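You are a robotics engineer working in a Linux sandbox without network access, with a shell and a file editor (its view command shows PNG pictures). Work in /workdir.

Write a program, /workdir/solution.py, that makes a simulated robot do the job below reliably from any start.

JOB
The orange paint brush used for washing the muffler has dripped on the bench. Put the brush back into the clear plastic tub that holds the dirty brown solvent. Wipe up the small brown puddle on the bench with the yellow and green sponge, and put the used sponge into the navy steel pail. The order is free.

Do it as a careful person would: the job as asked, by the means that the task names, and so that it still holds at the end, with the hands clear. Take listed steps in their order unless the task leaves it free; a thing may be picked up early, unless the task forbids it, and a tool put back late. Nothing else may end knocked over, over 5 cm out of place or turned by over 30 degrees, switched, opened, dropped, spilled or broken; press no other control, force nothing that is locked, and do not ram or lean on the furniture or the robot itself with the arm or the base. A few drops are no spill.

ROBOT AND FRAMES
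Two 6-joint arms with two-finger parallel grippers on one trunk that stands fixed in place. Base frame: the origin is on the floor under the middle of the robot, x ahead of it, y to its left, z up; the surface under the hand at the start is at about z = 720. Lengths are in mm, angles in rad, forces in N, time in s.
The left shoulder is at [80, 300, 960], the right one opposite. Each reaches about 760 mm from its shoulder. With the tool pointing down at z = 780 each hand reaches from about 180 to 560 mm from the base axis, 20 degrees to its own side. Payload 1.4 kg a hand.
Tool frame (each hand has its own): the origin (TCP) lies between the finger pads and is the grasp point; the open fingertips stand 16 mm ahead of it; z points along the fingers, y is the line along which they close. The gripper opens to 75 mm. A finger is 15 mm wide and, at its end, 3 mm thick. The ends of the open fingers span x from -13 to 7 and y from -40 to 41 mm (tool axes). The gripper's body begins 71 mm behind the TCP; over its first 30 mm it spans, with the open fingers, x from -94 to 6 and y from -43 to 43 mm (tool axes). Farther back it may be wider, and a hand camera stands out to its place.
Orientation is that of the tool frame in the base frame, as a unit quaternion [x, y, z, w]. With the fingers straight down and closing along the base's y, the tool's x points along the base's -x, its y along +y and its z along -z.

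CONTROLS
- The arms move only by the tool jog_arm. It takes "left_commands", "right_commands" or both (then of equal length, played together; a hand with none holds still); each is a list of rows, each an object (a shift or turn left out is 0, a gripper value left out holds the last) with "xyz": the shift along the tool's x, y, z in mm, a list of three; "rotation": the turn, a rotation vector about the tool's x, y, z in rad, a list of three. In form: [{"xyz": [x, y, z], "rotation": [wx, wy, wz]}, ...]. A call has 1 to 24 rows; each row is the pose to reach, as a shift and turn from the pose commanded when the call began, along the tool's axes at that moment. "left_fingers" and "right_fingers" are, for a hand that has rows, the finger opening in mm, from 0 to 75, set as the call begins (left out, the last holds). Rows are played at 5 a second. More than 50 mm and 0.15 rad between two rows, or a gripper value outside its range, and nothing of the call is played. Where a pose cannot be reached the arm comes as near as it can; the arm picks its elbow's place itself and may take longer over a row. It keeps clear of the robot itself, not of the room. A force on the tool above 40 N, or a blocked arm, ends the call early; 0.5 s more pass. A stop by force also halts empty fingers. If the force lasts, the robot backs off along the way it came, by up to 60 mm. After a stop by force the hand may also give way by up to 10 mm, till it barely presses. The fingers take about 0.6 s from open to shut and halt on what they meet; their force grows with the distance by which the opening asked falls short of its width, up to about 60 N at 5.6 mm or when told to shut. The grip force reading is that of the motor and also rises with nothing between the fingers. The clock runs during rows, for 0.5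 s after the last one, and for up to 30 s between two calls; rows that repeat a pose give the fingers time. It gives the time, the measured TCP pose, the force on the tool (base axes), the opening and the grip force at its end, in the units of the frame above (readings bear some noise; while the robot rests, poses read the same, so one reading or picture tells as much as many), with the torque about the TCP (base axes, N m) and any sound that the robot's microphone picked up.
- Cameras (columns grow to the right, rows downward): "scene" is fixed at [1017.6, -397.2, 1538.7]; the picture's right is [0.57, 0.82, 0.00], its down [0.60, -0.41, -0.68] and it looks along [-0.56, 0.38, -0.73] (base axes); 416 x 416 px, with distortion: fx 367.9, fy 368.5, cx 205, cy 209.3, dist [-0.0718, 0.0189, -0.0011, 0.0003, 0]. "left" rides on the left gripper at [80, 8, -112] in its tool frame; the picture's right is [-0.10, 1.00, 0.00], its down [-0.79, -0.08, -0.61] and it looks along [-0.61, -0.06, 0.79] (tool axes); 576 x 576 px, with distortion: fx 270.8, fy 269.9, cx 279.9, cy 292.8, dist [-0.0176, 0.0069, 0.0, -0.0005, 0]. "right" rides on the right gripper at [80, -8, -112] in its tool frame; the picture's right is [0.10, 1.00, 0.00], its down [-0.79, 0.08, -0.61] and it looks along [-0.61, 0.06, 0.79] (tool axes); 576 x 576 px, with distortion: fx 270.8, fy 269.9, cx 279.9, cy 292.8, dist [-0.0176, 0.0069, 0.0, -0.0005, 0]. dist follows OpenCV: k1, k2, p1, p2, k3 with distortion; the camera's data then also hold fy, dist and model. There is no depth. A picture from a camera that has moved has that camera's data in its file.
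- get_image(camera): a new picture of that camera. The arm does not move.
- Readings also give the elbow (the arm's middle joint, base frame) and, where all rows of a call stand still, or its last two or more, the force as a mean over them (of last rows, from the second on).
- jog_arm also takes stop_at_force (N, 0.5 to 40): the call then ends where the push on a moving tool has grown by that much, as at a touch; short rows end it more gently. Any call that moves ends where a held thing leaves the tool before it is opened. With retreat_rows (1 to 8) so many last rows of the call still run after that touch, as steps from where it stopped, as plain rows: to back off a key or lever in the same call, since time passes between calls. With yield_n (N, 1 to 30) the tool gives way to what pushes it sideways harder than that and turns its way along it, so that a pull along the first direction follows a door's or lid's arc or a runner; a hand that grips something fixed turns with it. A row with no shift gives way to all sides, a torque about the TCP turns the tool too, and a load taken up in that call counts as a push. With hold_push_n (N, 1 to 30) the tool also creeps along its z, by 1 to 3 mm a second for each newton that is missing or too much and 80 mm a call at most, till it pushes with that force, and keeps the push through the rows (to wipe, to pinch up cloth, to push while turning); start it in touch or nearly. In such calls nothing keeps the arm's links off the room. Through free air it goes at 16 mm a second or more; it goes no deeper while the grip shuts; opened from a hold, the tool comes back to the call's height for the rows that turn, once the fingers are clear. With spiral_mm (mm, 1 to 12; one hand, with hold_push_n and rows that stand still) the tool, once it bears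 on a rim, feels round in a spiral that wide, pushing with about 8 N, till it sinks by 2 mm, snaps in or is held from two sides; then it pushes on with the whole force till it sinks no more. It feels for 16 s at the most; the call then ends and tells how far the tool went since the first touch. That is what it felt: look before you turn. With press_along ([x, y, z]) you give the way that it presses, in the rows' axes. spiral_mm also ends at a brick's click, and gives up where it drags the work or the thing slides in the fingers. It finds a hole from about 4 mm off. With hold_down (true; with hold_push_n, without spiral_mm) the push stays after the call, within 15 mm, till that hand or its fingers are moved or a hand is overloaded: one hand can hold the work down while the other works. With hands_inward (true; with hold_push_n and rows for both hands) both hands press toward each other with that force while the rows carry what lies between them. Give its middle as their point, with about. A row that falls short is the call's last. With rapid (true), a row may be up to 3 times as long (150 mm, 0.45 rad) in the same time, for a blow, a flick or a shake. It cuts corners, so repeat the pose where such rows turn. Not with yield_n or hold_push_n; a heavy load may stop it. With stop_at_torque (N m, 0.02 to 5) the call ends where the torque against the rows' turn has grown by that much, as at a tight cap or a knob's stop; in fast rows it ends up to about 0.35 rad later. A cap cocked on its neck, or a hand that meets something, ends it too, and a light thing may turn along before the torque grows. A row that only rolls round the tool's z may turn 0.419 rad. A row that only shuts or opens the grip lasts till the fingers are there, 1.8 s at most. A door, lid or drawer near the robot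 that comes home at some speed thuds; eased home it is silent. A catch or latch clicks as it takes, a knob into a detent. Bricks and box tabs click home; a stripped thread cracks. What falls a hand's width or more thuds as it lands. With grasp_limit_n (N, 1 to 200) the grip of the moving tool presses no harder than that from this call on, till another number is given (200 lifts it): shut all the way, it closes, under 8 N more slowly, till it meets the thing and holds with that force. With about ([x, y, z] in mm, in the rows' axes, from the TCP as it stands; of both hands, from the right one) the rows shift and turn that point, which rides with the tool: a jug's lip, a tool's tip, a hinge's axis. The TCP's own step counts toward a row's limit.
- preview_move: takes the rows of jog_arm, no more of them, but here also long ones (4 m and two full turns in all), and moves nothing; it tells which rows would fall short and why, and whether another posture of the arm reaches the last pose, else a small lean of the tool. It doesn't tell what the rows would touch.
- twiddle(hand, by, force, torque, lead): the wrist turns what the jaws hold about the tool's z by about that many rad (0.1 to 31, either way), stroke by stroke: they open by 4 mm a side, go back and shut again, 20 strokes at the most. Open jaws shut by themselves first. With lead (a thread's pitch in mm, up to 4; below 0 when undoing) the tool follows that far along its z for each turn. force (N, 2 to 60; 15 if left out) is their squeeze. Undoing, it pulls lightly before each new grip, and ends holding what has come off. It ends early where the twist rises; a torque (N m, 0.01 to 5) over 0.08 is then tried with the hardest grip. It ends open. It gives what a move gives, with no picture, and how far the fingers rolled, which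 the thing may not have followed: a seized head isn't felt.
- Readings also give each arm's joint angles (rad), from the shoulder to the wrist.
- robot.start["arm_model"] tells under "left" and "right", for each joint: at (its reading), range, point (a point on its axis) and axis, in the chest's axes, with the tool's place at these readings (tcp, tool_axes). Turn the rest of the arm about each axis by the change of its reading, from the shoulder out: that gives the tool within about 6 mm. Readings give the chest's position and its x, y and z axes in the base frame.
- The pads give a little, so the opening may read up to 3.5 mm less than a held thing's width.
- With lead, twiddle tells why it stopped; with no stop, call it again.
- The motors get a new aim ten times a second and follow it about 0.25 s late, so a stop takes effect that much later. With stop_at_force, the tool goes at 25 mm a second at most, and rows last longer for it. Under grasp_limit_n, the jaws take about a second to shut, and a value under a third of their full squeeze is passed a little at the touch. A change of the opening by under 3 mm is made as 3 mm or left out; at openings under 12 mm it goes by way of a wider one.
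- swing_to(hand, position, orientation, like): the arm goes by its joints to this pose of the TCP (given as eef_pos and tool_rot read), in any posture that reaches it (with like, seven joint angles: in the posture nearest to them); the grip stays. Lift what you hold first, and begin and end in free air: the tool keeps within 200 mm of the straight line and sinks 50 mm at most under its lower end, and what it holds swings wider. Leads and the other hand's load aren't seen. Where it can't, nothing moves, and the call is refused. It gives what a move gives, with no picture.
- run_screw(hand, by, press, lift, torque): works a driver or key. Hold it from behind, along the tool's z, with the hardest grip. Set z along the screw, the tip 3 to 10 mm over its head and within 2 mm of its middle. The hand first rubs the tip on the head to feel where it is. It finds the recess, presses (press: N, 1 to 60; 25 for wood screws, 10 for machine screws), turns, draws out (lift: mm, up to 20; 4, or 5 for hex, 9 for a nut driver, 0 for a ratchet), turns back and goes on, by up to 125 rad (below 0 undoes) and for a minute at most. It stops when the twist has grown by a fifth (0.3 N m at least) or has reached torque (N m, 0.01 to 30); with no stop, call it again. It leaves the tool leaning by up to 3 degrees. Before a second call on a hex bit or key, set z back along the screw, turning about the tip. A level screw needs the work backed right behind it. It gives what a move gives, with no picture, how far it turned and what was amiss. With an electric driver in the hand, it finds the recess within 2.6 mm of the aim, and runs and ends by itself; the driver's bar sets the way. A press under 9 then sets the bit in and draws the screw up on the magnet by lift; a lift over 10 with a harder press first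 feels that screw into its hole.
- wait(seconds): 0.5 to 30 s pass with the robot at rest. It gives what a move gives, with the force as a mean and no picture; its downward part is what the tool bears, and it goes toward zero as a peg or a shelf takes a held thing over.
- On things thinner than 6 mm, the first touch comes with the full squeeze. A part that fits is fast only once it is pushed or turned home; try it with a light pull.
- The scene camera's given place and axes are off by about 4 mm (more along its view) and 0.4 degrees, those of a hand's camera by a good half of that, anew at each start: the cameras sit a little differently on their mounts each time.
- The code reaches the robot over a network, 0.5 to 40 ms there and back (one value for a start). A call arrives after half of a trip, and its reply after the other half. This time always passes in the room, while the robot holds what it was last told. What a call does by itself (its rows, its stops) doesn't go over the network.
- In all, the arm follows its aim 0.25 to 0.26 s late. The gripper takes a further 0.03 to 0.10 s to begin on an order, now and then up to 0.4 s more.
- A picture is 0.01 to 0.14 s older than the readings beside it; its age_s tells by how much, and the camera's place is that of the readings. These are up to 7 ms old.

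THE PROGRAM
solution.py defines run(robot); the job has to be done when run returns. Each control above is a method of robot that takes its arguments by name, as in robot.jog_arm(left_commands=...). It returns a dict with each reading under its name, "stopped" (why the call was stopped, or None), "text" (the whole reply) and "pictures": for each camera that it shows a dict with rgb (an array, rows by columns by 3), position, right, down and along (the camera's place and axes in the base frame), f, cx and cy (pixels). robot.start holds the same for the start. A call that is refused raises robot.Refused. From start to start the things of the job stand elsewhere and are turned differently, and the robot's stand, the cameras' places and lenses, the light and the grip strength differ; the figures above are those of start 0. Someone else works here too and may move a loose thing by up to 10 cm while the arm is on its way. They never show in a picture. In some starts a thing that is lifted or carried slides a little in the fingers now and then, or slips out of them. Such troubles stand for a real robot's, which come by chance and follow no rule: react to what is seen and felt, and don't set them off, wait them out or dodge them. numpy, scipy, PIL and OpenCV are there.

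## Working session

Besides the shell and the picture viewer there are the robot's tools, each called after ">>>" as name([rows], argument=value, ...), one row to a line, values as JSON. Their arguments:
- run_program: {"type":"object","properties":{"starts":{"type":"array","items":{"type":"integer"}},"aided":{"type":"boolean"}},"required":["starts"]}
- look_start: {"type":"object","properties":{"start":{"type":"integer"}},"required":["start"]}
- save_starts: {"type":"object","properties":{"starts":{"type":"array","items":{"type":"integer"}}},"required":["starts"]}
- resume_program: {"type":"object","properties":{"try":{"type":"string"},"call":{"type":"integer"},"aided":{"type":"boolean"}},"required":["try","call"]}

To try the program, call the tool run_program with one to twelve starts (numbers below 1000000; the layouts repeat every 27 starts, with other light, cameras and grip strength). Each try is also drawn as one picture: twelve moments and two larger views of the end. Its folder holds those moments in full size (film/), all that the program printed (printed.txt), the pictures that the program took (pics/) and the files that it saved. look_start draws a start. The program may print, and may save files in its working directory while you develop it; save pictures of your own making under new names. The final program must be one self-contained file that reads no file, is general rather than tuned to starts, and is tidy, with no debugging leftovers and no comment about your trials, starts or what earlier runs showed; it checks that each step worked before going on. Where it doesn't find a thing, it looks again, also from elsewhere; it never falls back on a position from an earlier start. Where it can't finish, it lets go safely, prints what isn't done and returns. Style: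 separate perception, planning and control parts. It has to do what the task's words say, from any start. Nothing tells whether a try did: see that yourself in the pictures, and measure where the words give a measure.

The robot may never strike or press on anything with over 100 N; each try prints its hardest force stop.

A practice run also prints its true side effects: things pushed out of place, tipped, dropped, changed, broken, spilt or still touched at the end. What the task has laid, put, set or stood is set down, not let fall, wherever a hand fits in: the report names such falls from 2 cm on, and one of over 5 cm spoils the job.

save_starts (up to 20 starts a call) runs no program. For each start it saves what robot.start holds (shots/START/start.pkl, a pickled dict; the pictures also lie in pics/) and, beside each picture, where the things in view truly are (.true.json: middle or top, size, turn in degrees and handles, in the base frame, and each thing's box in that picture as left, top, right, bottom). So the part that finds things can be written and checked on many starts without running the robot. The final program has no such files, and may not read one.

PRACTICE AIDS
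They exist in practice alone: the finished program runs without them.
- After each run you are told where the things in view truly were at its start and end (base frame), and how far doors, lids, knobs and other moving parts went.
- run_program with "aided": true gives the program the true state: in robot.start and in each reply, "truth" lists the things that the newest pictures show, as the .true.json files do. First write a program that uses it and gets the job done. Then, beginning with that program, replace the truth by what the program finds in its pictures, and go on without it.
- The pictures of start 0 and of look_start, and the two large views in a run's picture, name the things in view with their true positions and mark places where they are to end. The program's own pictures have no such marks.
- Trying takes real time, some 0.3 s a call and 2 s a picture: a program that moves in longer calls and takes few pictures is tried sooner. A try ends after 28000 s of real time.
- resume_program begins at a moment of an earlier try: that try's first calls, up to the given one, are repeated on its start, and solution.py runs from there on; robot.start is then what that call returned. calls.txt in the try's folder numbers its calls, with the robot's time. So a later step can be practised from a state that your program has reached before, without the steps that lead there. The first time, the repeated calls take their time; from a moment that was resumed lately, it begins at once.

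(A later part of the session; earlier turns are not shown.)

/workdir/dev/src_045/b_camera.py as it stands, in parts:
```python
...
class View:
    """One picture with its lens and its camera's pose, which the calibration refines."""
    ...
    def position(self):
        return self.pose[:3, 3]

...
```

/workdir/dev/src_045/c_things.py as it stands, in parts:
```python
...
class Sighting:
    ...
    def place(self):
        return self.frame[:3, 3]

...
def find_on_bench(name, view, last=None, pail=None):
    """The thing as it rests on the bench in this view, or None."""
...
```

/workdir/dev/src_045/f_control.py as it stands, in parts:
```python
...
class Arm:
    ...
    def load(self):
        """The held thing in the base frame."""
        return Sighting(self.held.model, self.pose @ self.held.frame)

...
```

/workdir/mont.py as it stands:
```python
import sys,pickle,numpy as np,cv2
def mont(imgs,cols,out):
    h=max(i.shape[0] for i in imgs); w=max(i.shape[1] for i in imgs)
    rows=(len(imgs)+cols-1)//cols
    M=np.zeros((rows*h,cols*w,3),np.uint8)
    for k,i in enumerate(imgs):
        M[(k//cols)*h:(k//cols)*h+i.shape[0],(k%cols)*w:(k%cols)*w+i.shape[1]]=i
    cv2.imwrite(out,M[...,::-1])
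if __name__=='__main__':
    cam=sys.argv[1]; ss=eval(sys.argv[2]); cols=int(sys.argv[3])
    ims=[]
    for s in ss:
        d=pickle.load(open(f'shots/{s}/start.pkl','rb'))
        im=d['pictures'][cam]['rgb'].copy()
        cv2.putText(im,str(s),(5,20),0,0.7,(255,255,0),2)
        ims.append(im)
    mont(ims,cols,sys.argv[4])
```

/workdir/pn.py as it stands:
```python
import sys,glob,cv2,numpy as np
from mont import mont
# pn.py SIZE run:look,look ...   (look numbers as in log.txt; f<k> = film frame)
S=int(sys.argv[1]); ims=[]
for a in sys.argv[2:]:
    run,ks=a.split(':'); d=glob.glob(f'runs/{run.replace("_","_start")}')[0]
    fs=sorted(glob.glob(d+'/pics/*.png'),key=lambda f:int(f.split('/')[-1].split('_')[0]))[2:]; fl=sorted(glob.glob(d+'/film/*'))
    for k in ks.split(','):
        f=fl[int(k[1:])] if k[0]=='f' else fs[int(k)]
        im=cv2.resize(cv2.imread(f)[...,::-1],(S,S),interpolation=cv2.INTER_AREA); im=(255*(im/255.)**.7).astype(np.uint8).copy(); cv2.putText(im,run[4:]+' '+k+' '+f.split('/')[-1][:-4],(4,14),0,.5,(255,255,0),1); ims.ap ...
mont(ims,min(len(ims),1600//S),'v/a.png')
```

View /workdir/v/a.png

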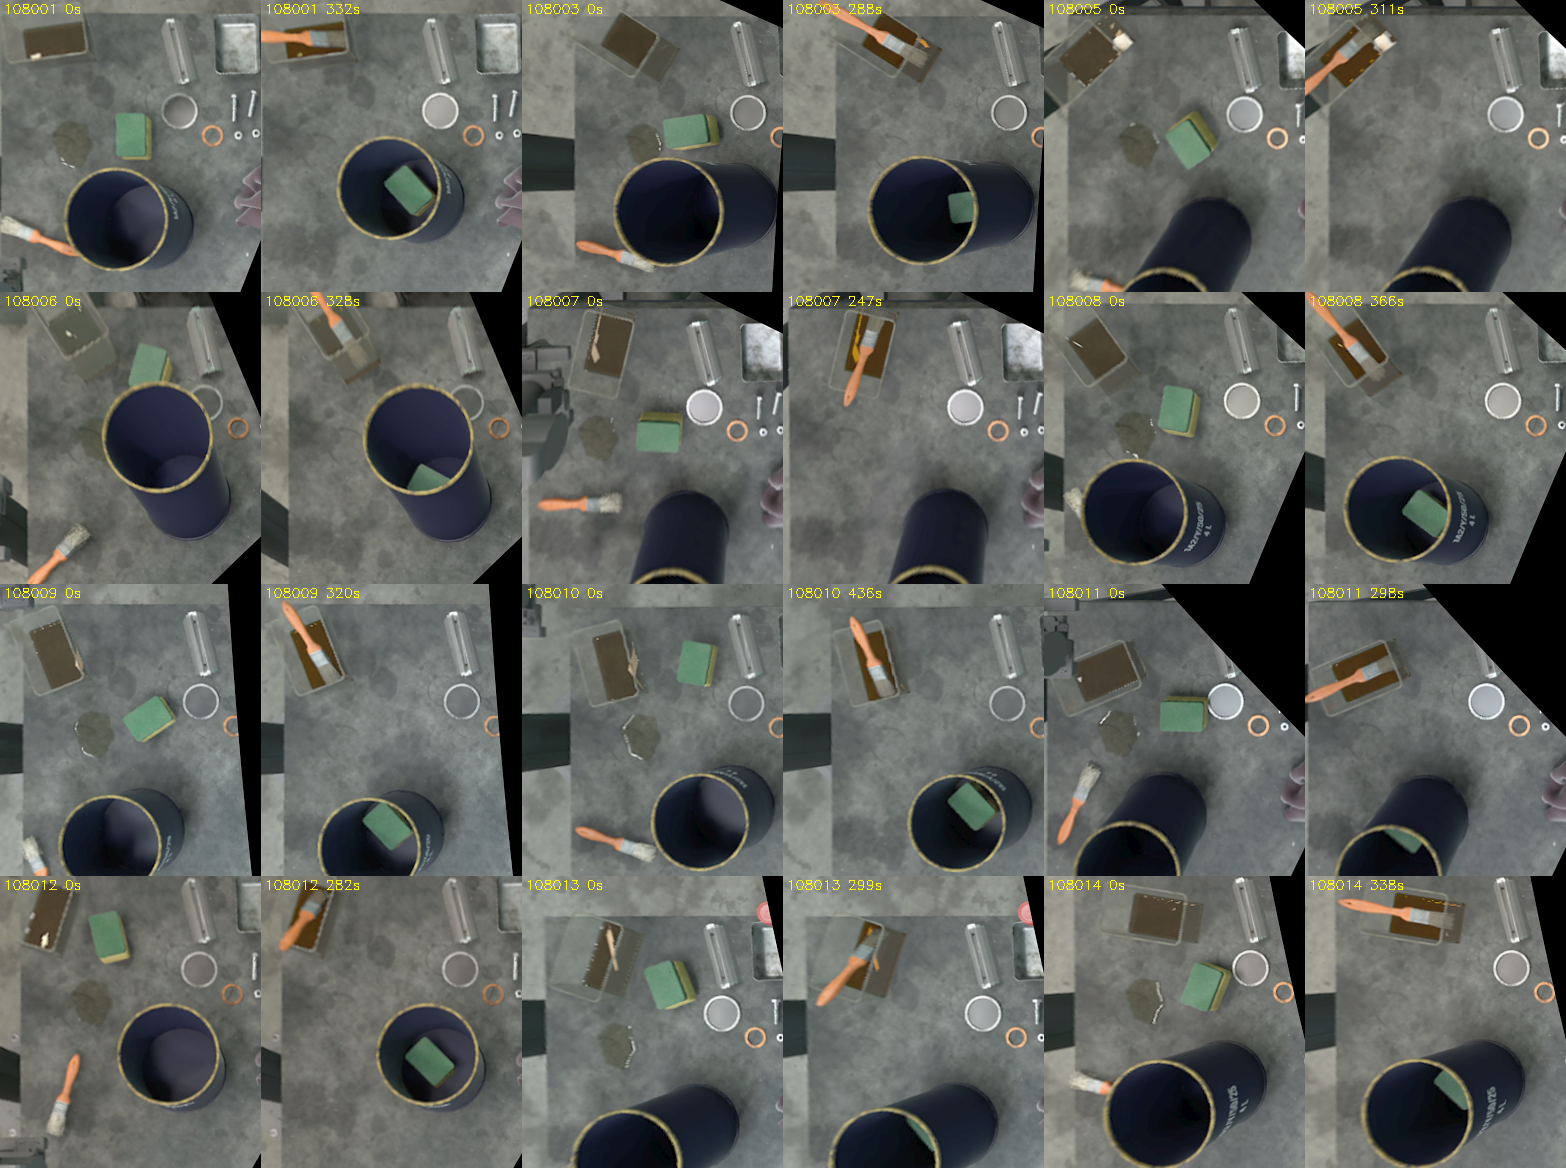

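View /workdir/runs/046_start108001/film.png

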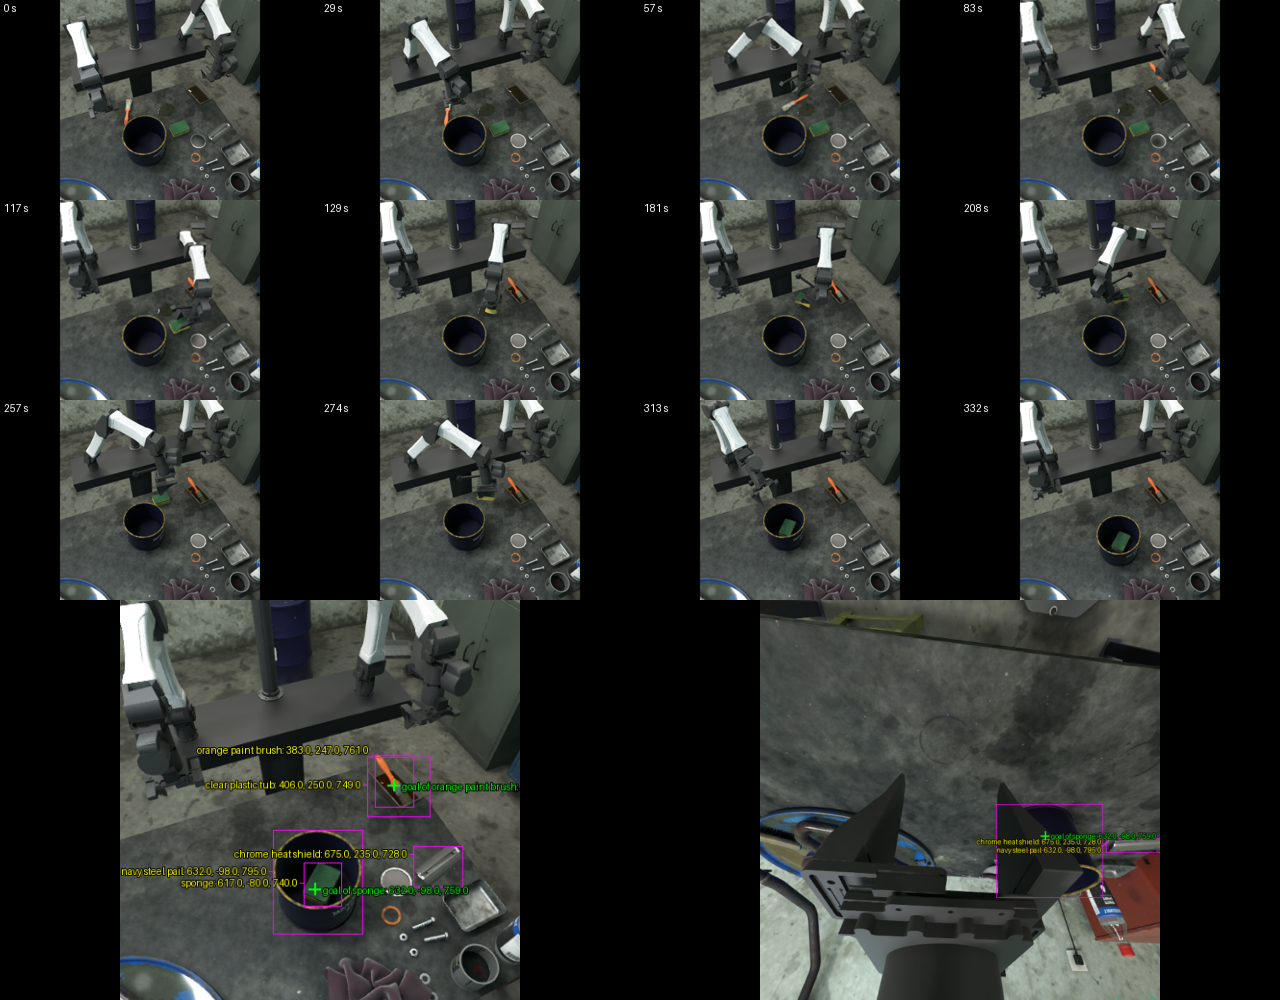

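```bash
cd /workdir && cat > dev/tpail.py <<'EOF'
import sys,glob,json,cv2,numpy as np
sys.path.insert(0,'/workdir'); import solution as S
d=glob.glob(f'/workdir/runs/{sys.argv[1].replace("_","_start")}')[0]; T={int(l.split()[0]):l.split()[1] for l in open(d+'/calls.txt') if l[0].isdigit()}
for i,f in enumerate(sorted(glob.glob(d+'/pics/*.png'),key=lambda f:int(f.split('/')[-1].split('_')[0]))):
    n,cam=f.split('/')[-1][:-4].split('_'); J=json.load(open(f[:-3]+'json')); J['rgb']=cv2.imread(f)[...,::-1]; v=S.View(cam,J)
    if int(n)<int(sys.argv[2]): continue
    p=S.find_on_bench('pail',v); print(i-2,n,T.get(int(n)),cam,'cam at',v.position.round(),p and p.place[:2].round())
EOF
python dev/tpail.py 108001 0 2>/dev/null | head -0; python dev/tpail.py 046_108001 150; ls runs/046_start108006/pics/*.png | tr '\n' ' ' | sed 's/runs.046_start108006.pics.//g; s/.png//g'
```

```text
45 158 223.2 scene cam at [1003. -240. 1598.] [ 606. -152.]
46 160 224.5 scene cam at [1003. -240. 1598.] [ 606. -152.]
47 162 230.2 left cam at [373.  64. 976.] None
48 164 232.9 scene cam at [1003. -240. 1598.] [ 606. -152.]
49 166 234.9 left cam at [390.  71. 974.] None
50 168 237.1 scene cam at [1003. -240. 1598.] [ 606. -152.]
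51 170 239.1 scene cam at [1003. -240. 1598.] [ 606. -152.]
52 172 242.6 left cam at [349.  61. 910.] None
53 182 258.6 left cam at [346.  64. 953.] None
54 187 261.9 right cam at [ 429. -209. 1024.] None
55 189 265.2 right cam at [ 430. -208.  976.] None
56 191 269.6 right cam at [ 458. -164. 1022.] None
57 193 272.0 right cam at [ 462. -162.  971.] None
58 202 284.9 right cam at [ 357. -198. 1020.] None
59 205 289.8 scene cam at [1003. -240. 1598.] [ 531. -128.]
60 207 293.1 scene cam at [1003. -240. 1598.] [ 531. -128.]
61 209 299.1 right cam at [351. -76. 946.] None
62 211 304.6 right cam at [349. -78. 895.] None
63 216 311.4 right cam at [347. -80. 895.] None
64 218 312.3 scene cam at [1003. -240. 1598.] [ 531. -128.]
65 220 314.5 scene cam at [1003. -240. 1598.] [ 531. -128.]
66 223 316.9 right cam at [ 403.  -75. 1088.] None
67 225 322.1 right cam at [ 416.  -70. 1045.] None
68 240 None right cam at [ 389. -185. 1000.] None
69 242 None scene cam at [1003. -240. 1598.] [ 531. -128.]
70 244 None right cam at [ 282. -217.  900.] None
71 245 None scene cam at [1003. -240. 1598.] [ 531. -128.]
72 247 None right cam at [ 282. -216.  853.] None
73 248 None scene cam at [1003. -240. 1598.] [ 531. -128.]
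74 256 None right cam at [ 389. -180.  899.] None
75 258 None scene cam at [1003. -240. 1598.] [629. -93.]
000_left 000_right 000_scene 004_left 006_left 009_left 013_right 015_right 018_right 022_right 024_right 030_right 033_scene 035_scene 037_right 045_right 050_left 052_left 059_left 062_left 064_left 072_left 074_left 078_left 080_left 088_left 090_scene 092_left 104_scene 106_scene 108_left 120_scene 122_scene 124_left 134_left 146_scene 148_left 150_scene 152_scene 154_left 156_left 166_left 171_right 173_right 182_right 185_scene 187_scene 189_right 191_right 196_right 199_scene 201_scene 204_right 206_right 221_right 223_scene 225_right 226_scene 228_right 229_scene 238_right 239_scene 241_scene 
```

```bash
cd /workdir && md5sum solution.py && ls src && cat src/h_job.py
```

```text
1fc718a7a8623c72d8ced4a5b15d31af  solution.py
a_geometry.py
b_camera.py
c_things.py
d_shapes.py
e_tasks.py
f_control.py
g_skills.py
h_job.py
# ======================================================================================
# The job
# ======================================================================================

class Job:
    """The steps of the job. Each does what is needed next, and returns True once it has seen that it is done."""

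    TURNS = 16
    WIPING_PASSES = 5

    def __init__(self, robot):
        self.robot, self.worker = robot, Worker(robot)
        self.scene, self.lookout = self.worker.scene, self.worker.lookout
        self.survey_left = [(hand, tool) for part in (slice(3), slice(3, None))
                            for hand in HANDS for tool in list(survey_poses(hand))[part]]
        self.unwiped, self.passes, self.fresh_grasp = None, 0, False
        self.most_fall = GENTLE_FALL

    def attempt(self, step):
        """Repeats a step till it is done. Returns None then, or else what stood in its way."""
        trouble = "it could not be confirmed"
        for _ in range(self.TURNS):
            try:
                if step():
                    return None
            except Impasse as impasse:
                return str(impasse)
            except (Setback, self.robot.Refused) as setback:
                trouble = str(setback)
                for arm in self.worker.arms.values():
                    with contextlib.suppress(Setback, self.robot.Refused):
                        self.worker.recover(arm)
        return trouble

    def survey(self):
        """Looks the bench over from several sides, till the things and the puddle have been found."""
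        scene = self.scene
        while self.survey_left:
            self.worker.view_from(*self.survey_left.pop(0))
            if len(self.survey_left) <= 6:
                self.lookout.review()
                scene.bench = BenchOutline(self.worker.calibration)
                scene.puddle = find_puddle(self.lookout.views, list(scene.things.values()), scene.bench)
                if scene.puddle is not None and not scene.lost:
                    break
        self.unwiped = scene.puddle
        return True

    def set_aside(self, arm, serves=None, others=()):
        """Lays the held thing on the bench, if possible at a place for which serves(thing) holds."""
        model = arm.held.model
        tool = None
        if serves is not None:
            tool = plan_resting(arm.hand, arm.held, self.scene, lambda frame: serves(Sighting(model, frame)), others)
        if tool is None:
            tool = plan_resting(arm.hand, arm.held, self.scene, lambda frame: True)
        if tool is None:
            raise Setback(f"there is no free place for the {model.name}")
        self.worker.lay(arm, tool)

    def return_brush(self):
        """Takes the brush and leans it in the tub; where the grasp does not serve, by way of the bench."""
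        worker, scene = self.worker, self.scene
        tub = worker.search("tub")
        hand = nearer_hand(tub.place)
        if worker.holder("brush") is None:
            if "brush" in scene.away:
                return self.check_brush(hand)
            if brush_in_tub(worker.search("brush"), tub):
                scene.away.add("brush")
                return True
            worker.take("brush", lambda: brush_grasp(hand, scene))
        arm = worker.holder("brush")
        if plan_tub(arm.hand, arm.held, scene) is None:
            self.set_aside(arm, lambda brush: cost_of(brush_for_tub(hand, brush, scene)) <= 3.0)
        else:
            worker.lean_brush(arm)
        return False

    def check_brush(self, hand):
        """Looks from two sides whether the brush lies in the tub; where the pictures disagree, one has to do."""
        worker, scene = self.worker, self.scene
        views = list(worker.views_of(hand, scene.things["tub"].place + UP * 30.0, (0.7, -0.7)))
        fits = (find_anyhow("brush", some, [scene.things["brush"].frame]) for some in (views, views[:1], views[1:]))
        brush = first(filter(None, fits))
        if brush is None:
            worker.expect(scene.things["brush"])
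            return False
        scene.things["brush"] = brush
        if not brush_in_tub(brush, scene.things["tub"]):
            scene.away.discard("brush")
        return "brush" in scene.away

    def wipe_puddle(self):
        """Wipes and looks in turn till no stain shows, with a new grasp where the old one does not reach."""
        worker, scene = self.worker, self.scene
        if scene.puddle is None:
            raise Impasse("no puddle has been found")
        arm = worker.holder("sponge")
        if self.unwiped is None:
            self.unwiped = self.check_puddle(arm)
        if len(self.unwiped) == 0:
            return True
        if self.passes >= self.WIPING_PASSES:
            raise Impasse("a stain remains")
        if arm is None:
            self.fetch_sponge()
            return False
        plan = WipingPlan(arm.hand, arm.held, scene, self.unwiped)
        if plan.share > (0.0 if self.fresh_grasp else 0.6):
            self.unwiped, self.fresh_grasp = None, False
            worker.wipe(arm, plan)
            self.passes += 1
        else:
            self.passes += self.fresh_grasp
            self.set_aside(arm)
        return False

    def fetch_sponge(self):
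        """Takes the sponge for wiping, or first draws it nearer if it is hard to grasp."""
        worker, scene = self.worker, self.scene
        sponge = worker.search("sponge")
        if sponge_hardness(sponge, scene) > HARD_GRASP and plan_drag(sponge, scene) is not None:
            worker.drag_sponge()
        else:
            worker.take("sponge", lambda: sponge_for_wiping(scene.things["sponge"], scene, self.unwiped))
            self.fresh_grasp = True

    def check_puddle(self, arm):
        """Points all over what is left of the puddle; all of it if its place cannot be seen."""
        puddle = self.scene.puddle
        middle, views = np.append(puddle.mean(axis=0), BENCH), []
        hand = nearer_hand(middle) if arm is None else arm.hand
        for view in self.worker.views_of(hand, middle, (0.6, -0.6, 0.0, 1.2)):
            views.append(view)
            remains = puddle_remains(views, list(self.scene.things.values()), puddle) if len(views) > 1 else None
            if remains is not None:
                return remains
        return puddle

    def scene_for_sponge(self):
        """The scene with the pail where a hand can reach down to its floor."""
        pail = self.worker.search("pail")
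        hand = nearer_hand(pail.place)
        if np.linalg.norm((pail.place - arm_base(hand))[:2]) < 520.0:
            return self.scene
        place = first(pail_places(hand, self.scene))
        return self.scene if place is None else self.scene.imagine(pail.model, pose(place))

    def bin_sponge(self):
        """Sets the sponge down in the pail, which is first drawn nearer if it stands too far out."""
        worker, scene = self.worker, self.scene
        hand = nearer_hand(worker.search("pail").place)
        arm = worker.holder("sponge")
        if arm is None and "sponge" in scene.away | scene.lost and self.check_sponge(hand):
            return True
        if arm is not None and cost_of(plan_lowering(arm.hand, arm.held, scene)) <= self.most_fall:
            worker.lower_sponge(arm)
            return False
        ready = self.scene_for_sponge()
        if arm is not None:
            self.set_aside(arm, lambda sponge: sponge_for_pail(hand, sponge, ready, GENTLE_FALL) is not None,
                           [Drum(ready.things["pail"].frame)])
        elif ready is not scene:
            worker.search("sponge")
            worker.move_pail(ready.things["pail"].place)
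        else:
            worker.take("sponge", lambda: sponge_for_pail(hand, scene.things["sponge"], scene, GENTLE_FALL)
                        or sponge_for_pail(hand, scene.things["sponge"], scene, MOST_FALL))
            self.most_fall = MOST_FALL
        return False

    def check_sponge(self, hand):
        """Looks whether the sponge lies in the pail."""
        scene = self.scene
        views = self.worker.views_of(hand, scene.things["pail"].place + UP * 60.0, (0.0, 0.8))
        if any(sponge_in_pail(view, scene.things["pail"]) for view in views):
            scene.things.pop("sponge", None)
            scene.away.add("sponge")
            return True
        if "sponge" in scene.away:
            self.worker.expect(Sighting(MODELS["sponge"][0], scene.things["pail"].frame))
        return False

    def restore_pail(self):
        home = self.scene.pail_home
        if home is None or np.linalg.norm(self.worker.search("pail").place - home) < 20.0:
            return True
        self.worker.move_pail(home)
        return False

    def clear_hands(self):
        for arm in self.worker.arms.values():
            if arm.held is not None:
                self.set_aside(arm)
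        for hand in HANDS:
            self.worker.park(hand)
        return True


def run(robot):
    job = Job(robot)
    for step, undone in ((job.survey, "the bench has not been looked over"),
                         (job.return_brush, "the brush is not in the tub"),
                         (job.wipe_puddle, "the puddle is not wiped up"),
                         (job.bin_sponge, "the sponge is not in the pail"),
                         (job.restore_pail, "the pail is not back in its place"),
                         (job.clear_hands, "the hands are not clear")):
        trouble = job.attempt(step)
        if trouble is not None:
            print(f"Not done: {undone} ({trouble}).")
            job.attempt(job.clear_hands)
```

```bash
cd /workdir && python pn.py 400 046_108001:54,55,56,57; ls v | head; ls -d */ | head -30
```

```text
a.png
b.png
c.png
d.png
dev/
fk/
pics/
runs/
shots/
src/
start0/
v/
```

View /workdir/v/a.png

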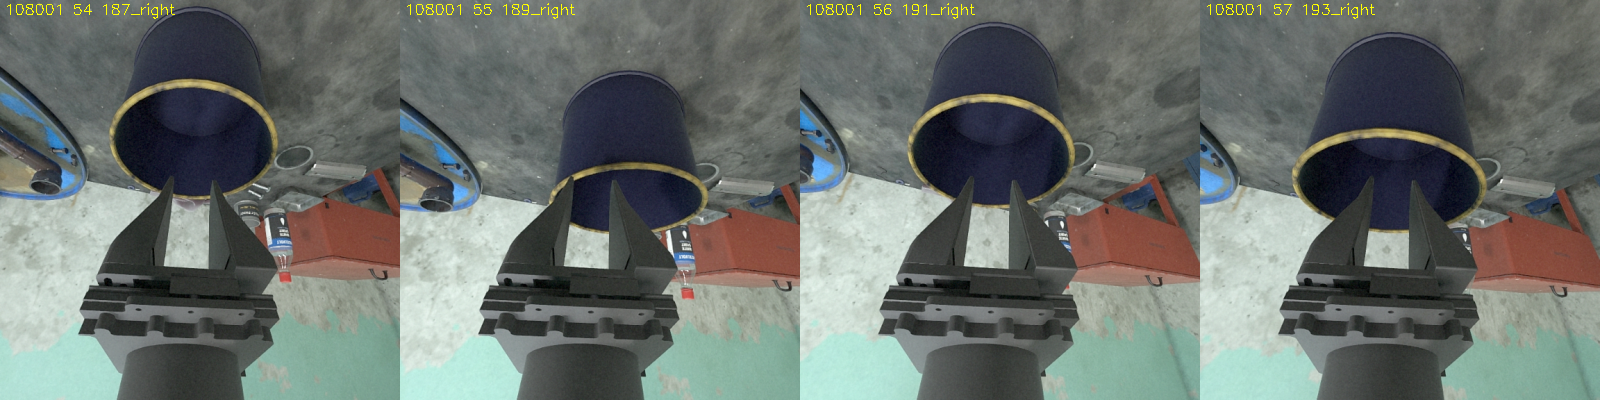

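```bash
cd /workdir && cat pn.py; ls -la v; ls runs | tail -15; cat runs/046_108001/calls.txt 2>/dev/null | sed -n '1,400p' | awk 'NR>150 && NR<260' | cut -c1-200
```

```text
import sys,glob,cv2,numpy as np
from mont import mont
# pn.py SIZE run:look,look ...   (look numbers as in log.txt; f<k> = film frame)
S=int(sys.argv[1]); ims=[]
for a in sys.argv[2:]:
    run,ks=a.split(':'); d=glob.glob(f'runs/{run.replace("_","_start")}')[0]
    fs=sorted(glob.glob(d+'/pics/*.png'),key=lambda f:int(f.split('/')[-1].split('_')[0]))[2:]; fl=sorted(glob.glob(d+'/film/*'))
    for k in ks.split(','):
        f=fl[int(k[1:])] if k[0]=='f' else fs[int(k)]
        im=cv2.resize(cv2.imread(f)[...,::-1],(S,S),interpolation=cv2.INTER_AREA); im=(255*(im/255.)**.7).astype(np.uint8).copy(); cv2.putText(im,run[4:]+' '+k+' '+f.split('/')[-1][:-4],(4,14),0,.5,(255,255,0),1); ims.append(im)
mont(ims,min(len(ims),1600//S),'v/a.png')
total 7252
drwxr-xr-x  2 agent agent    4096 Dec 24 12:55 .
drwxr-xr-x 10 agent agent    4096 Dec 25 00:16 ..
-rw-r--r--  1 agent agent  998878 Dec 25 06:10 a.png
-rw-r--r--  1 agent agent 2029567 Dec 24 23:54 b.png
-rw-r--r--  1 agent agent 1718055 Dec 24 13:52 c.png
-rw-r--r--  1 agent agent 2662413 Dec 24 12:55 d.png
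045_start81017
045_start81019
045_start81022
046_start108001
046_start108003
046_start108005
046_start108006
046_start108007
046_start108008
046_start108009
046_start108010
046_start108011
046_start108012
046_start108013
046_start108014
```

```bash
cd /workdir && ls runs/046_start108006 runs/046_start108006/pics | head -100; cat runs/046_start108006/calls.txt | awk '{print}' | cut -c1-120 | sed -n '1,20p'
```

```text
runs/046_start108006:
calls.txt
film
film.png
pics
printed.txt
solution.py

runs/046_start108006/pics:
000_left.json
000_left.png
000_right.json
000_right.png
000_scene.json
000_scene.png
004_left.json
004_left.png
006_left.json
006_left.png
009_left.json
009_left.png
013_right.json
013_right.png
015_right.json
015_right.png
018_right.json
018_right.png
022_right.json
022_right.png
024_right.json
024_right.png
030_right.json
030_right.png
033_scene.json
033_scene.png
035_scene.json
035_scene.png
037_right.json
037_right.png
045_right.json
045_right.png
050_left.json
050_left.png
052_left.json
052_left.png
059_left.json
059_left.png
062_left.json
062_left.png
064_left.json
064_left.png
072_left.json
072_left.png
074_left.json
074_left.png
078_left.json
078_left.png
080_left.json
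080_left.png
088_left.json
088_left.png
090_scene.json
090_scene.png
092_left.json
092_left.png
104_scene.json
104_scene.png
106_scene.json
106_scene.png
108_left.json
108_left.png
120_scene.json
120_scene.png
122_scene.json
122_scene.png
124_left.json
124_left.png
134_left.json
134_left.png
146_scene.json
146_scene.png
148_left.json
148_left.png
150_scene.json
150_scene.png
152_scene.json
152_scene.png
154_left.json
154_left.png
156_left.json
156_left.png
166_left.json
166_left.png
171_right.json
171_right.png
173_right.json
173_right.png
182_right.json
182_right.png
185_scene.json
1 2.5 s jog_arm
2 5.0 s jog_arm
3 5.0 s get_image
4 8.5 s jog_arm
5 8.6 s get_image
6 11.3 s jog_arm
7 11.3 s get_image
8 14.6 s jog_arm
9 17.1 s jog_arm
10 17.2 s get_image
11 20.7 s jog_arm
12 20.8 s get_image
13 23.5 s jog_arm
14 23.5 s get_image
15 26.4 s jog_arm
16 28.8 s jog_arm
17 28.8 s get_image
18 30.4 s jog_arm
19 30.4 s get_image
20 32.2 s jog_arm
```

```bash
cd /workdir && python pn.py 400 046_108006:0,1,2,3,38,39,40,41
```

```text
(no output)
```

View /workdir/v/a.png

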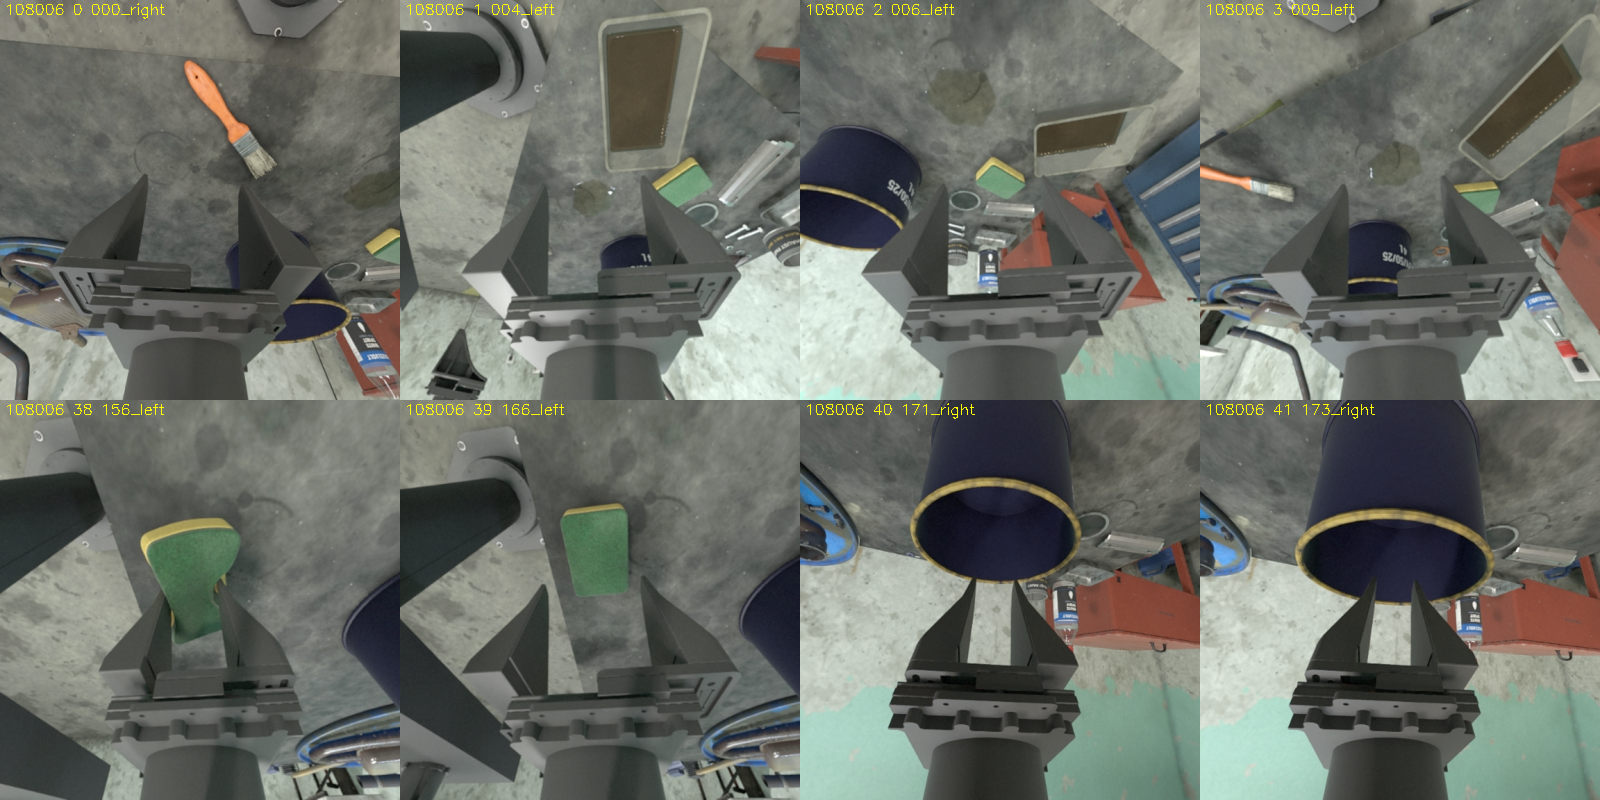

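```bash
cd /workdir && python pn.py 400 046_108006:28,31,32,34,35,36,37,38
```

```text
(no output)
```

View /workdir/v/a.png

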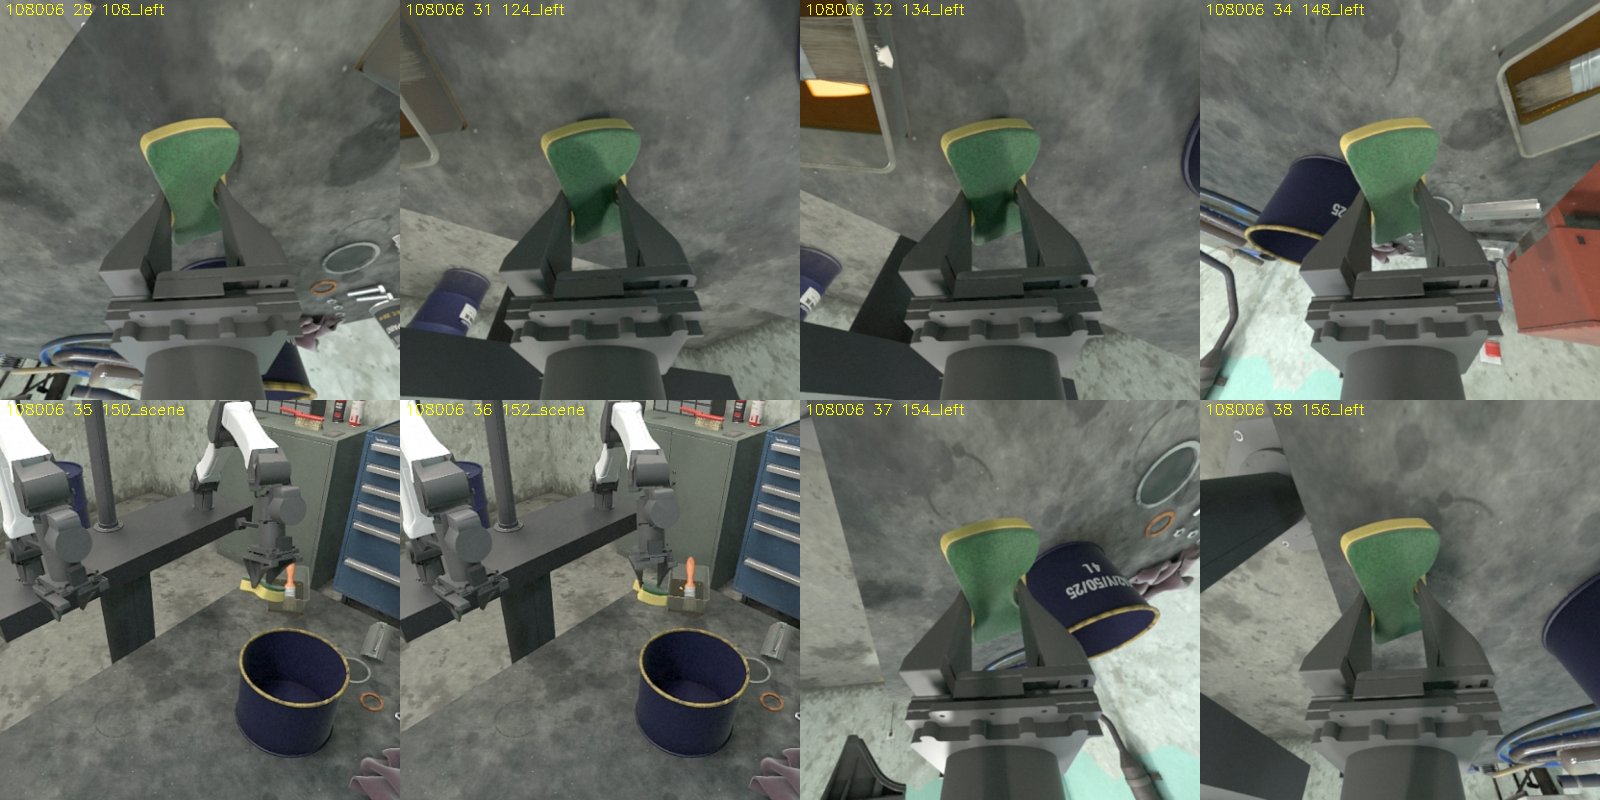

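```bash
cd /workdir && grep -n "Setback(" src/*.py | cut -c1-200; cat build.sh
```

```text
src/f_control.py:5:class Setback(Exception):
src/f_control.py:74:                raise Setback(f"the {self.held.model.name} has slipped out of the fingers")
src/f_control.py:77:                    raise Setback(f"the {self.hand} arm stopped: {stopped}")
src/f_control.py:113:            raise Setback(f"something holds the {self.hand} hand back")
src/f_control.py:140:                raise Setback(f"the {self.hand} hand has met something on its way down")
src/g_skills.py:31:            raise Setback("there is no free way")
src/g_skills.py:37:                    raise Setback("the pail has moved")
src/g_skills.py:41:            raise Setback(f"the {arm.hand} arm has fallen short")
src/g_skills.py:106:                raise Setback(f"there is no way to work on the {name}")
src/g_skills.py:124:        raise Setback(f"the {name} does not stay in place")
src/g_skills.py:139:                raise Setback(f"the fingers have missed the {name}")
src/g_skills.py:184:            raise Setback(f"the place for the {name} is no longer free")
src/g_skills.py:208:                raise Setback("the way over the puddle is no longer free")
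src/g_skills.py:228:                raise Setback("the pail has moved")
src/g_skills.py:250:                    raise Setback("the hand has met something on its way into the pail")
src/h_job.py:58:            raise Setback(f"there is no free place for the {model.name}")
#!/bin/bash
cd /workdir; cat $(ls src/*.py | grep -E "src/[$1]_") "${@:2}" > solution.py
```

```bash
cd /workdir && cat src/f_control.py
```

```text
# ======================================================================================
# Control: the arms and the cameras
# ======================================================================================

class Setback(Exception):
    """A step has not worked out. The job then looks again and makes a new plan."""


class Impasse(Exception):
    """A step cannot be done, and trying again would not help."""


def read_tool(reading, hand):
    return pose(reading[hand + "_eef_pos"], Rotation.from_quat(reading[hand + "_tool_rot"]).as_matrix())


class Arm:
    """One arm. It is given true poses and turns them into the rows that its motors need."""

    MOST_ROWS, MOST_RESUMES = 24, 3
    EMPTY_WIDTH, EMPTY_FORCE = 6.0, 1.2

    def __init__(self, robot, hand, calibration):
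        self.robot, self.hand, self.calibration = robot, hand, calibration
        self.reading = robot.start
        self.command = read_tool(self.reading, hand)
        self.opening, self.held = FULL_OPENING, None

    @property
    def pose(self):
        return self.calibration.true_pose(self.hand, read_tool(self.reading, self.hand))

    @property
    def aim(self):
        return self.calibration.true_pose(self.hand, self.command)

    @property
    def joints(self):
        return solve_joints(self.hand, self.aim)[0]

    @property
    def width(self):
        return float(self.reading[self.hand + "_width"])

    @property
    def empty(self):
        return self.width < self.EMPTY_WIDTH or self.reading[self.hand + "_grip_force"] < self.EMPTY_FORCE

    @property
    def shape(self):
        return HandShape(self.hand, max(self.width, self.opening), self.held)

    @property
    def load(self):
        """The held thing in the base frame."""
        return Sighting(self.held.model, self.pose @ self.held.frame)

    @property
    def balls(self):
        return self.shape.whole(solve_joints(self.hand, self.pose)[0])

    def play(self, poses, **options):
        """Goes through closely spaced poses, and on from a stop for a slip while the fingers still feel their load."""
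        resumes = self.MOST_RESUMES
        while poses:
            part, poses = poses[:self.MOST_ROWS], poses[self.MOST_ROWS:]
            goals = [self.calibration.read_pose(self.hand, tool) for tool in part]
            steps = [difference(self.command, goal) for goal in goals]
            rows = [{"xyz": step[:3].tolist(), "rotation": step[3:].tolist()} for step in steps]
            self.reading = self.robot.jog_arm(**{self.hand + "_commands": rows}, **options)
            stopped = self.reading["stopped"]
            self.command = read_tool(self.reading, self.hand) if stopped else goals[-1]
            if self.held is not None and self.empty:
                raise Setback(f"the {self.held.model.name} has slipped out of the fingers")
            if stopped:
                if self.held is None or "held thing" not in stopped or resumes == 0:
                    raise Setback(f"the {self.hand} arm stopped: {stopped}")
                nearest = int(np.argmin([span(self.aim, tool) for tool in part]))
                poses, resumes = straight(self.aim, part[nearest], 16.0) + part[nearest:] + poses, resumes - 1

    def slide(self, *goals, step=16.0):
        """Goes in straight lines through the goals."""
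        chain = [self.aim, *goals]
        self.play([tool for a, b in zip(chain, chain[1:]) for tool in straight(a, b, step)] + chain[-1:])

    def nudge(self, shift, step=16.0):
        self.slide(shifted(self.aim, shift), step=step)

    def swing(self, waypoints):
        """Goes through joint waypoints, more gently with a load."""
        step = 32.0 if self.held is None else 22.0
        chain = [self.joints] + list(waypoints)
        fine = [tool_pose(self.hand, joints) for a, b in zip(chain, chain[1:]) for joints in joint_steps(a, b, 0.006)]
        poses = [self.aim]
        for tool, following in zip(fine, fine[1:]):
            if span(poses[-1], following) > step:
                poses.append(tool)
        self.play(poses[1:] + [fine[-1]] * 2)

    def miss(self, goal):
        return goal[:3, 3] - self.pose[:3, 3]

    def follow(self, goal, press=0.0):
        """Goes on to a goal, aiming beyond it by as much as the soft joints are trailing."""
        self.slide(shifted(goal, np.clip(self.miss(self.aim), -8.0, 8.0) - UP * press), step=8.0)

    def haul(self, goal, tolerance, step=10.0):
        """Goes level to a goal against friction and, within its reach, makes up for what that has held it back."""
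        way = self.miss(goal) * LEVEL
        self.slide(shifted(goal, UP * (self.aim[2, 3] - goal[2, 3])), step=step)
        short = self.miss(goal) @ way / np.linalg.norm(way)
        if short > 65.0:
            raise Setback(f"something holds the {self.hand} hand back")
        aims = (shifted(self.aim, way * length / np.linalg.norm(way)) for length in np.arange(short, tolerance, -4.0))
        aim = first(tool for tool in aims if reach(self.hand, tool, 0.0, LEAST_SPARE) is not None)
        if aim is not None:
            self.slide(aim, step=step)

    def ease(self, goal):
        """Takes the aim level back to a goal after a haul, so that the hand does not spring on when it is lifted."""
        self.nudge((goal[:3, 3] - self.aim[:3, 3]) * LEVEL, step=8.0)

    def fingers(self, opening, force=200.0):
        self.opening = float(opening)
        self.play([self.aim] * 3, grasp_limit_n=force, **{self.hand + "_fingers": self.opening})

    def open_to(self, opening):
        self.held = None
        if opening != self.opening:
            self.fingers(opening)

    @contextlib.contextmanager
    def lowered(self, goal, press=0.0):
        """Comes straight down to a goal, aiming press beyond it, and goes straight up again whatever happens."""
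        top = self.aim[2, 3]
        try:
            self.follow(shifted(goal, UP * 15.0))
            self.follow(goal, press)
            if self.miss(goal)[2] < -12.0:
                raise Setback(f"the {self.hand} hand has met something on its way down")
            yield
        finally:
            self.nudge(UP * (top + SAG - self.aim[2, 3]), step=10.0)


class Lookout:
    """Takes pictures, places them by the calibration and keeps the scene up to date with them."""

    RECENT = 9

    def __init__(self, robot, calibration, arms, scene):
        self.robot, self.calibration, self.arms, self.scene = robot, calibration, arms, scene
        self.views = []
        for camera in ("scene",) + HANDS:
            self._place(View(camera, robot.start["pictures"][camera]), True)
        for view in self.views:
            self._study(view)

    def look(self, camera):
        view = View(camera, self.robot.get_image(camera=camera)["pictures"][camera])
        self._place(view, camera in HANDS)
        self._study(view)
        return view

    def sights(self, name, hand):
        """Whether a thing now shows to that hand's camera or, if that has a poor view, to the fixed one."""
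        found = self.look(hand).found.get(name)
        if found is not None and found.error < 5.0:
            return True
        return name in self.look("scene").found or found is not None

    def drift(self, hand):
        """The level shift from where a hand's last picture puts it to where its motors do."""
        view = [view for view in self.views if view.camera == hand][-1]
        return np.clip((self.arms[hand].pose - self._tool_of(view))[:3, 3], -10.0, 10.0) * LEVEL

    def review(self):
        """Goes over all pictures again with what the calibration has learned since."""
        self.scene.lost.update(MODELS)
        for view in self.views:
            self._study(view)

    def _tool_of(self, view):
        return view.pose @ inverse(self.calibration.camera_mount(view.camera))

    def _place(self, view, calibrate):
        if view.camera in HANDS:
            tool = view.given @ inverse(self.calibration.mounts[view.camera])
            view.joints = solve_joints(view.camera, tool)[0]
            hide_own_hand(view, tool, self.arms[view.camera].width)
        view.pose = self.calibration.predict(view)
        for hand, arm in self.arms.items():
            if hand != view.camera:
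                view.hide_balls(arm.balls)
        if calibrate:
            self.calibration.add(view)
            self.calibration.solve()
        self.views.append(view)
        for old in self.views[:-self.RECENT]:
            old.colours, old.masks = None, {}

    def _study(self, view):
        arm = self.arms.get(view.camera)
        if arm is not None and arm.held is not None:
            self._study_load(view, arm)
        view.found = {}
        things = self.scene.things
        for name in (name for name in MODELS if name not in self.scene.away):
            last, pail = things.get(name), things.get("pail") if name != "pail" else None
            found = find_on_bench(name, view, last, pail) if last is None or last.on_bench else None
            if found is None and last is not None and arm is not None:
                found = find_near(view, last, ON_BENCH, pail)
            if found is not None and self.scene.note(found):
                view.found[name] = found

    def _study_load(self, view, arm):
        """Sees how the held thing sits in the fingers, then leaves its part of the picture aside."""
        tool = self._tool_of(view)
        load = Sighting(arm.held.model, tool @ arm.held.frame)
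        if load.model.name == "brush":
            found = find_near(view, load, IN_HAND)
            if found is not None and found.apart(load) > 10.0:
                load, arm.held = found, Sighting(found.model, inverse(tool) @ found.frame)
        view.hide(load.corners, grow=8)
```

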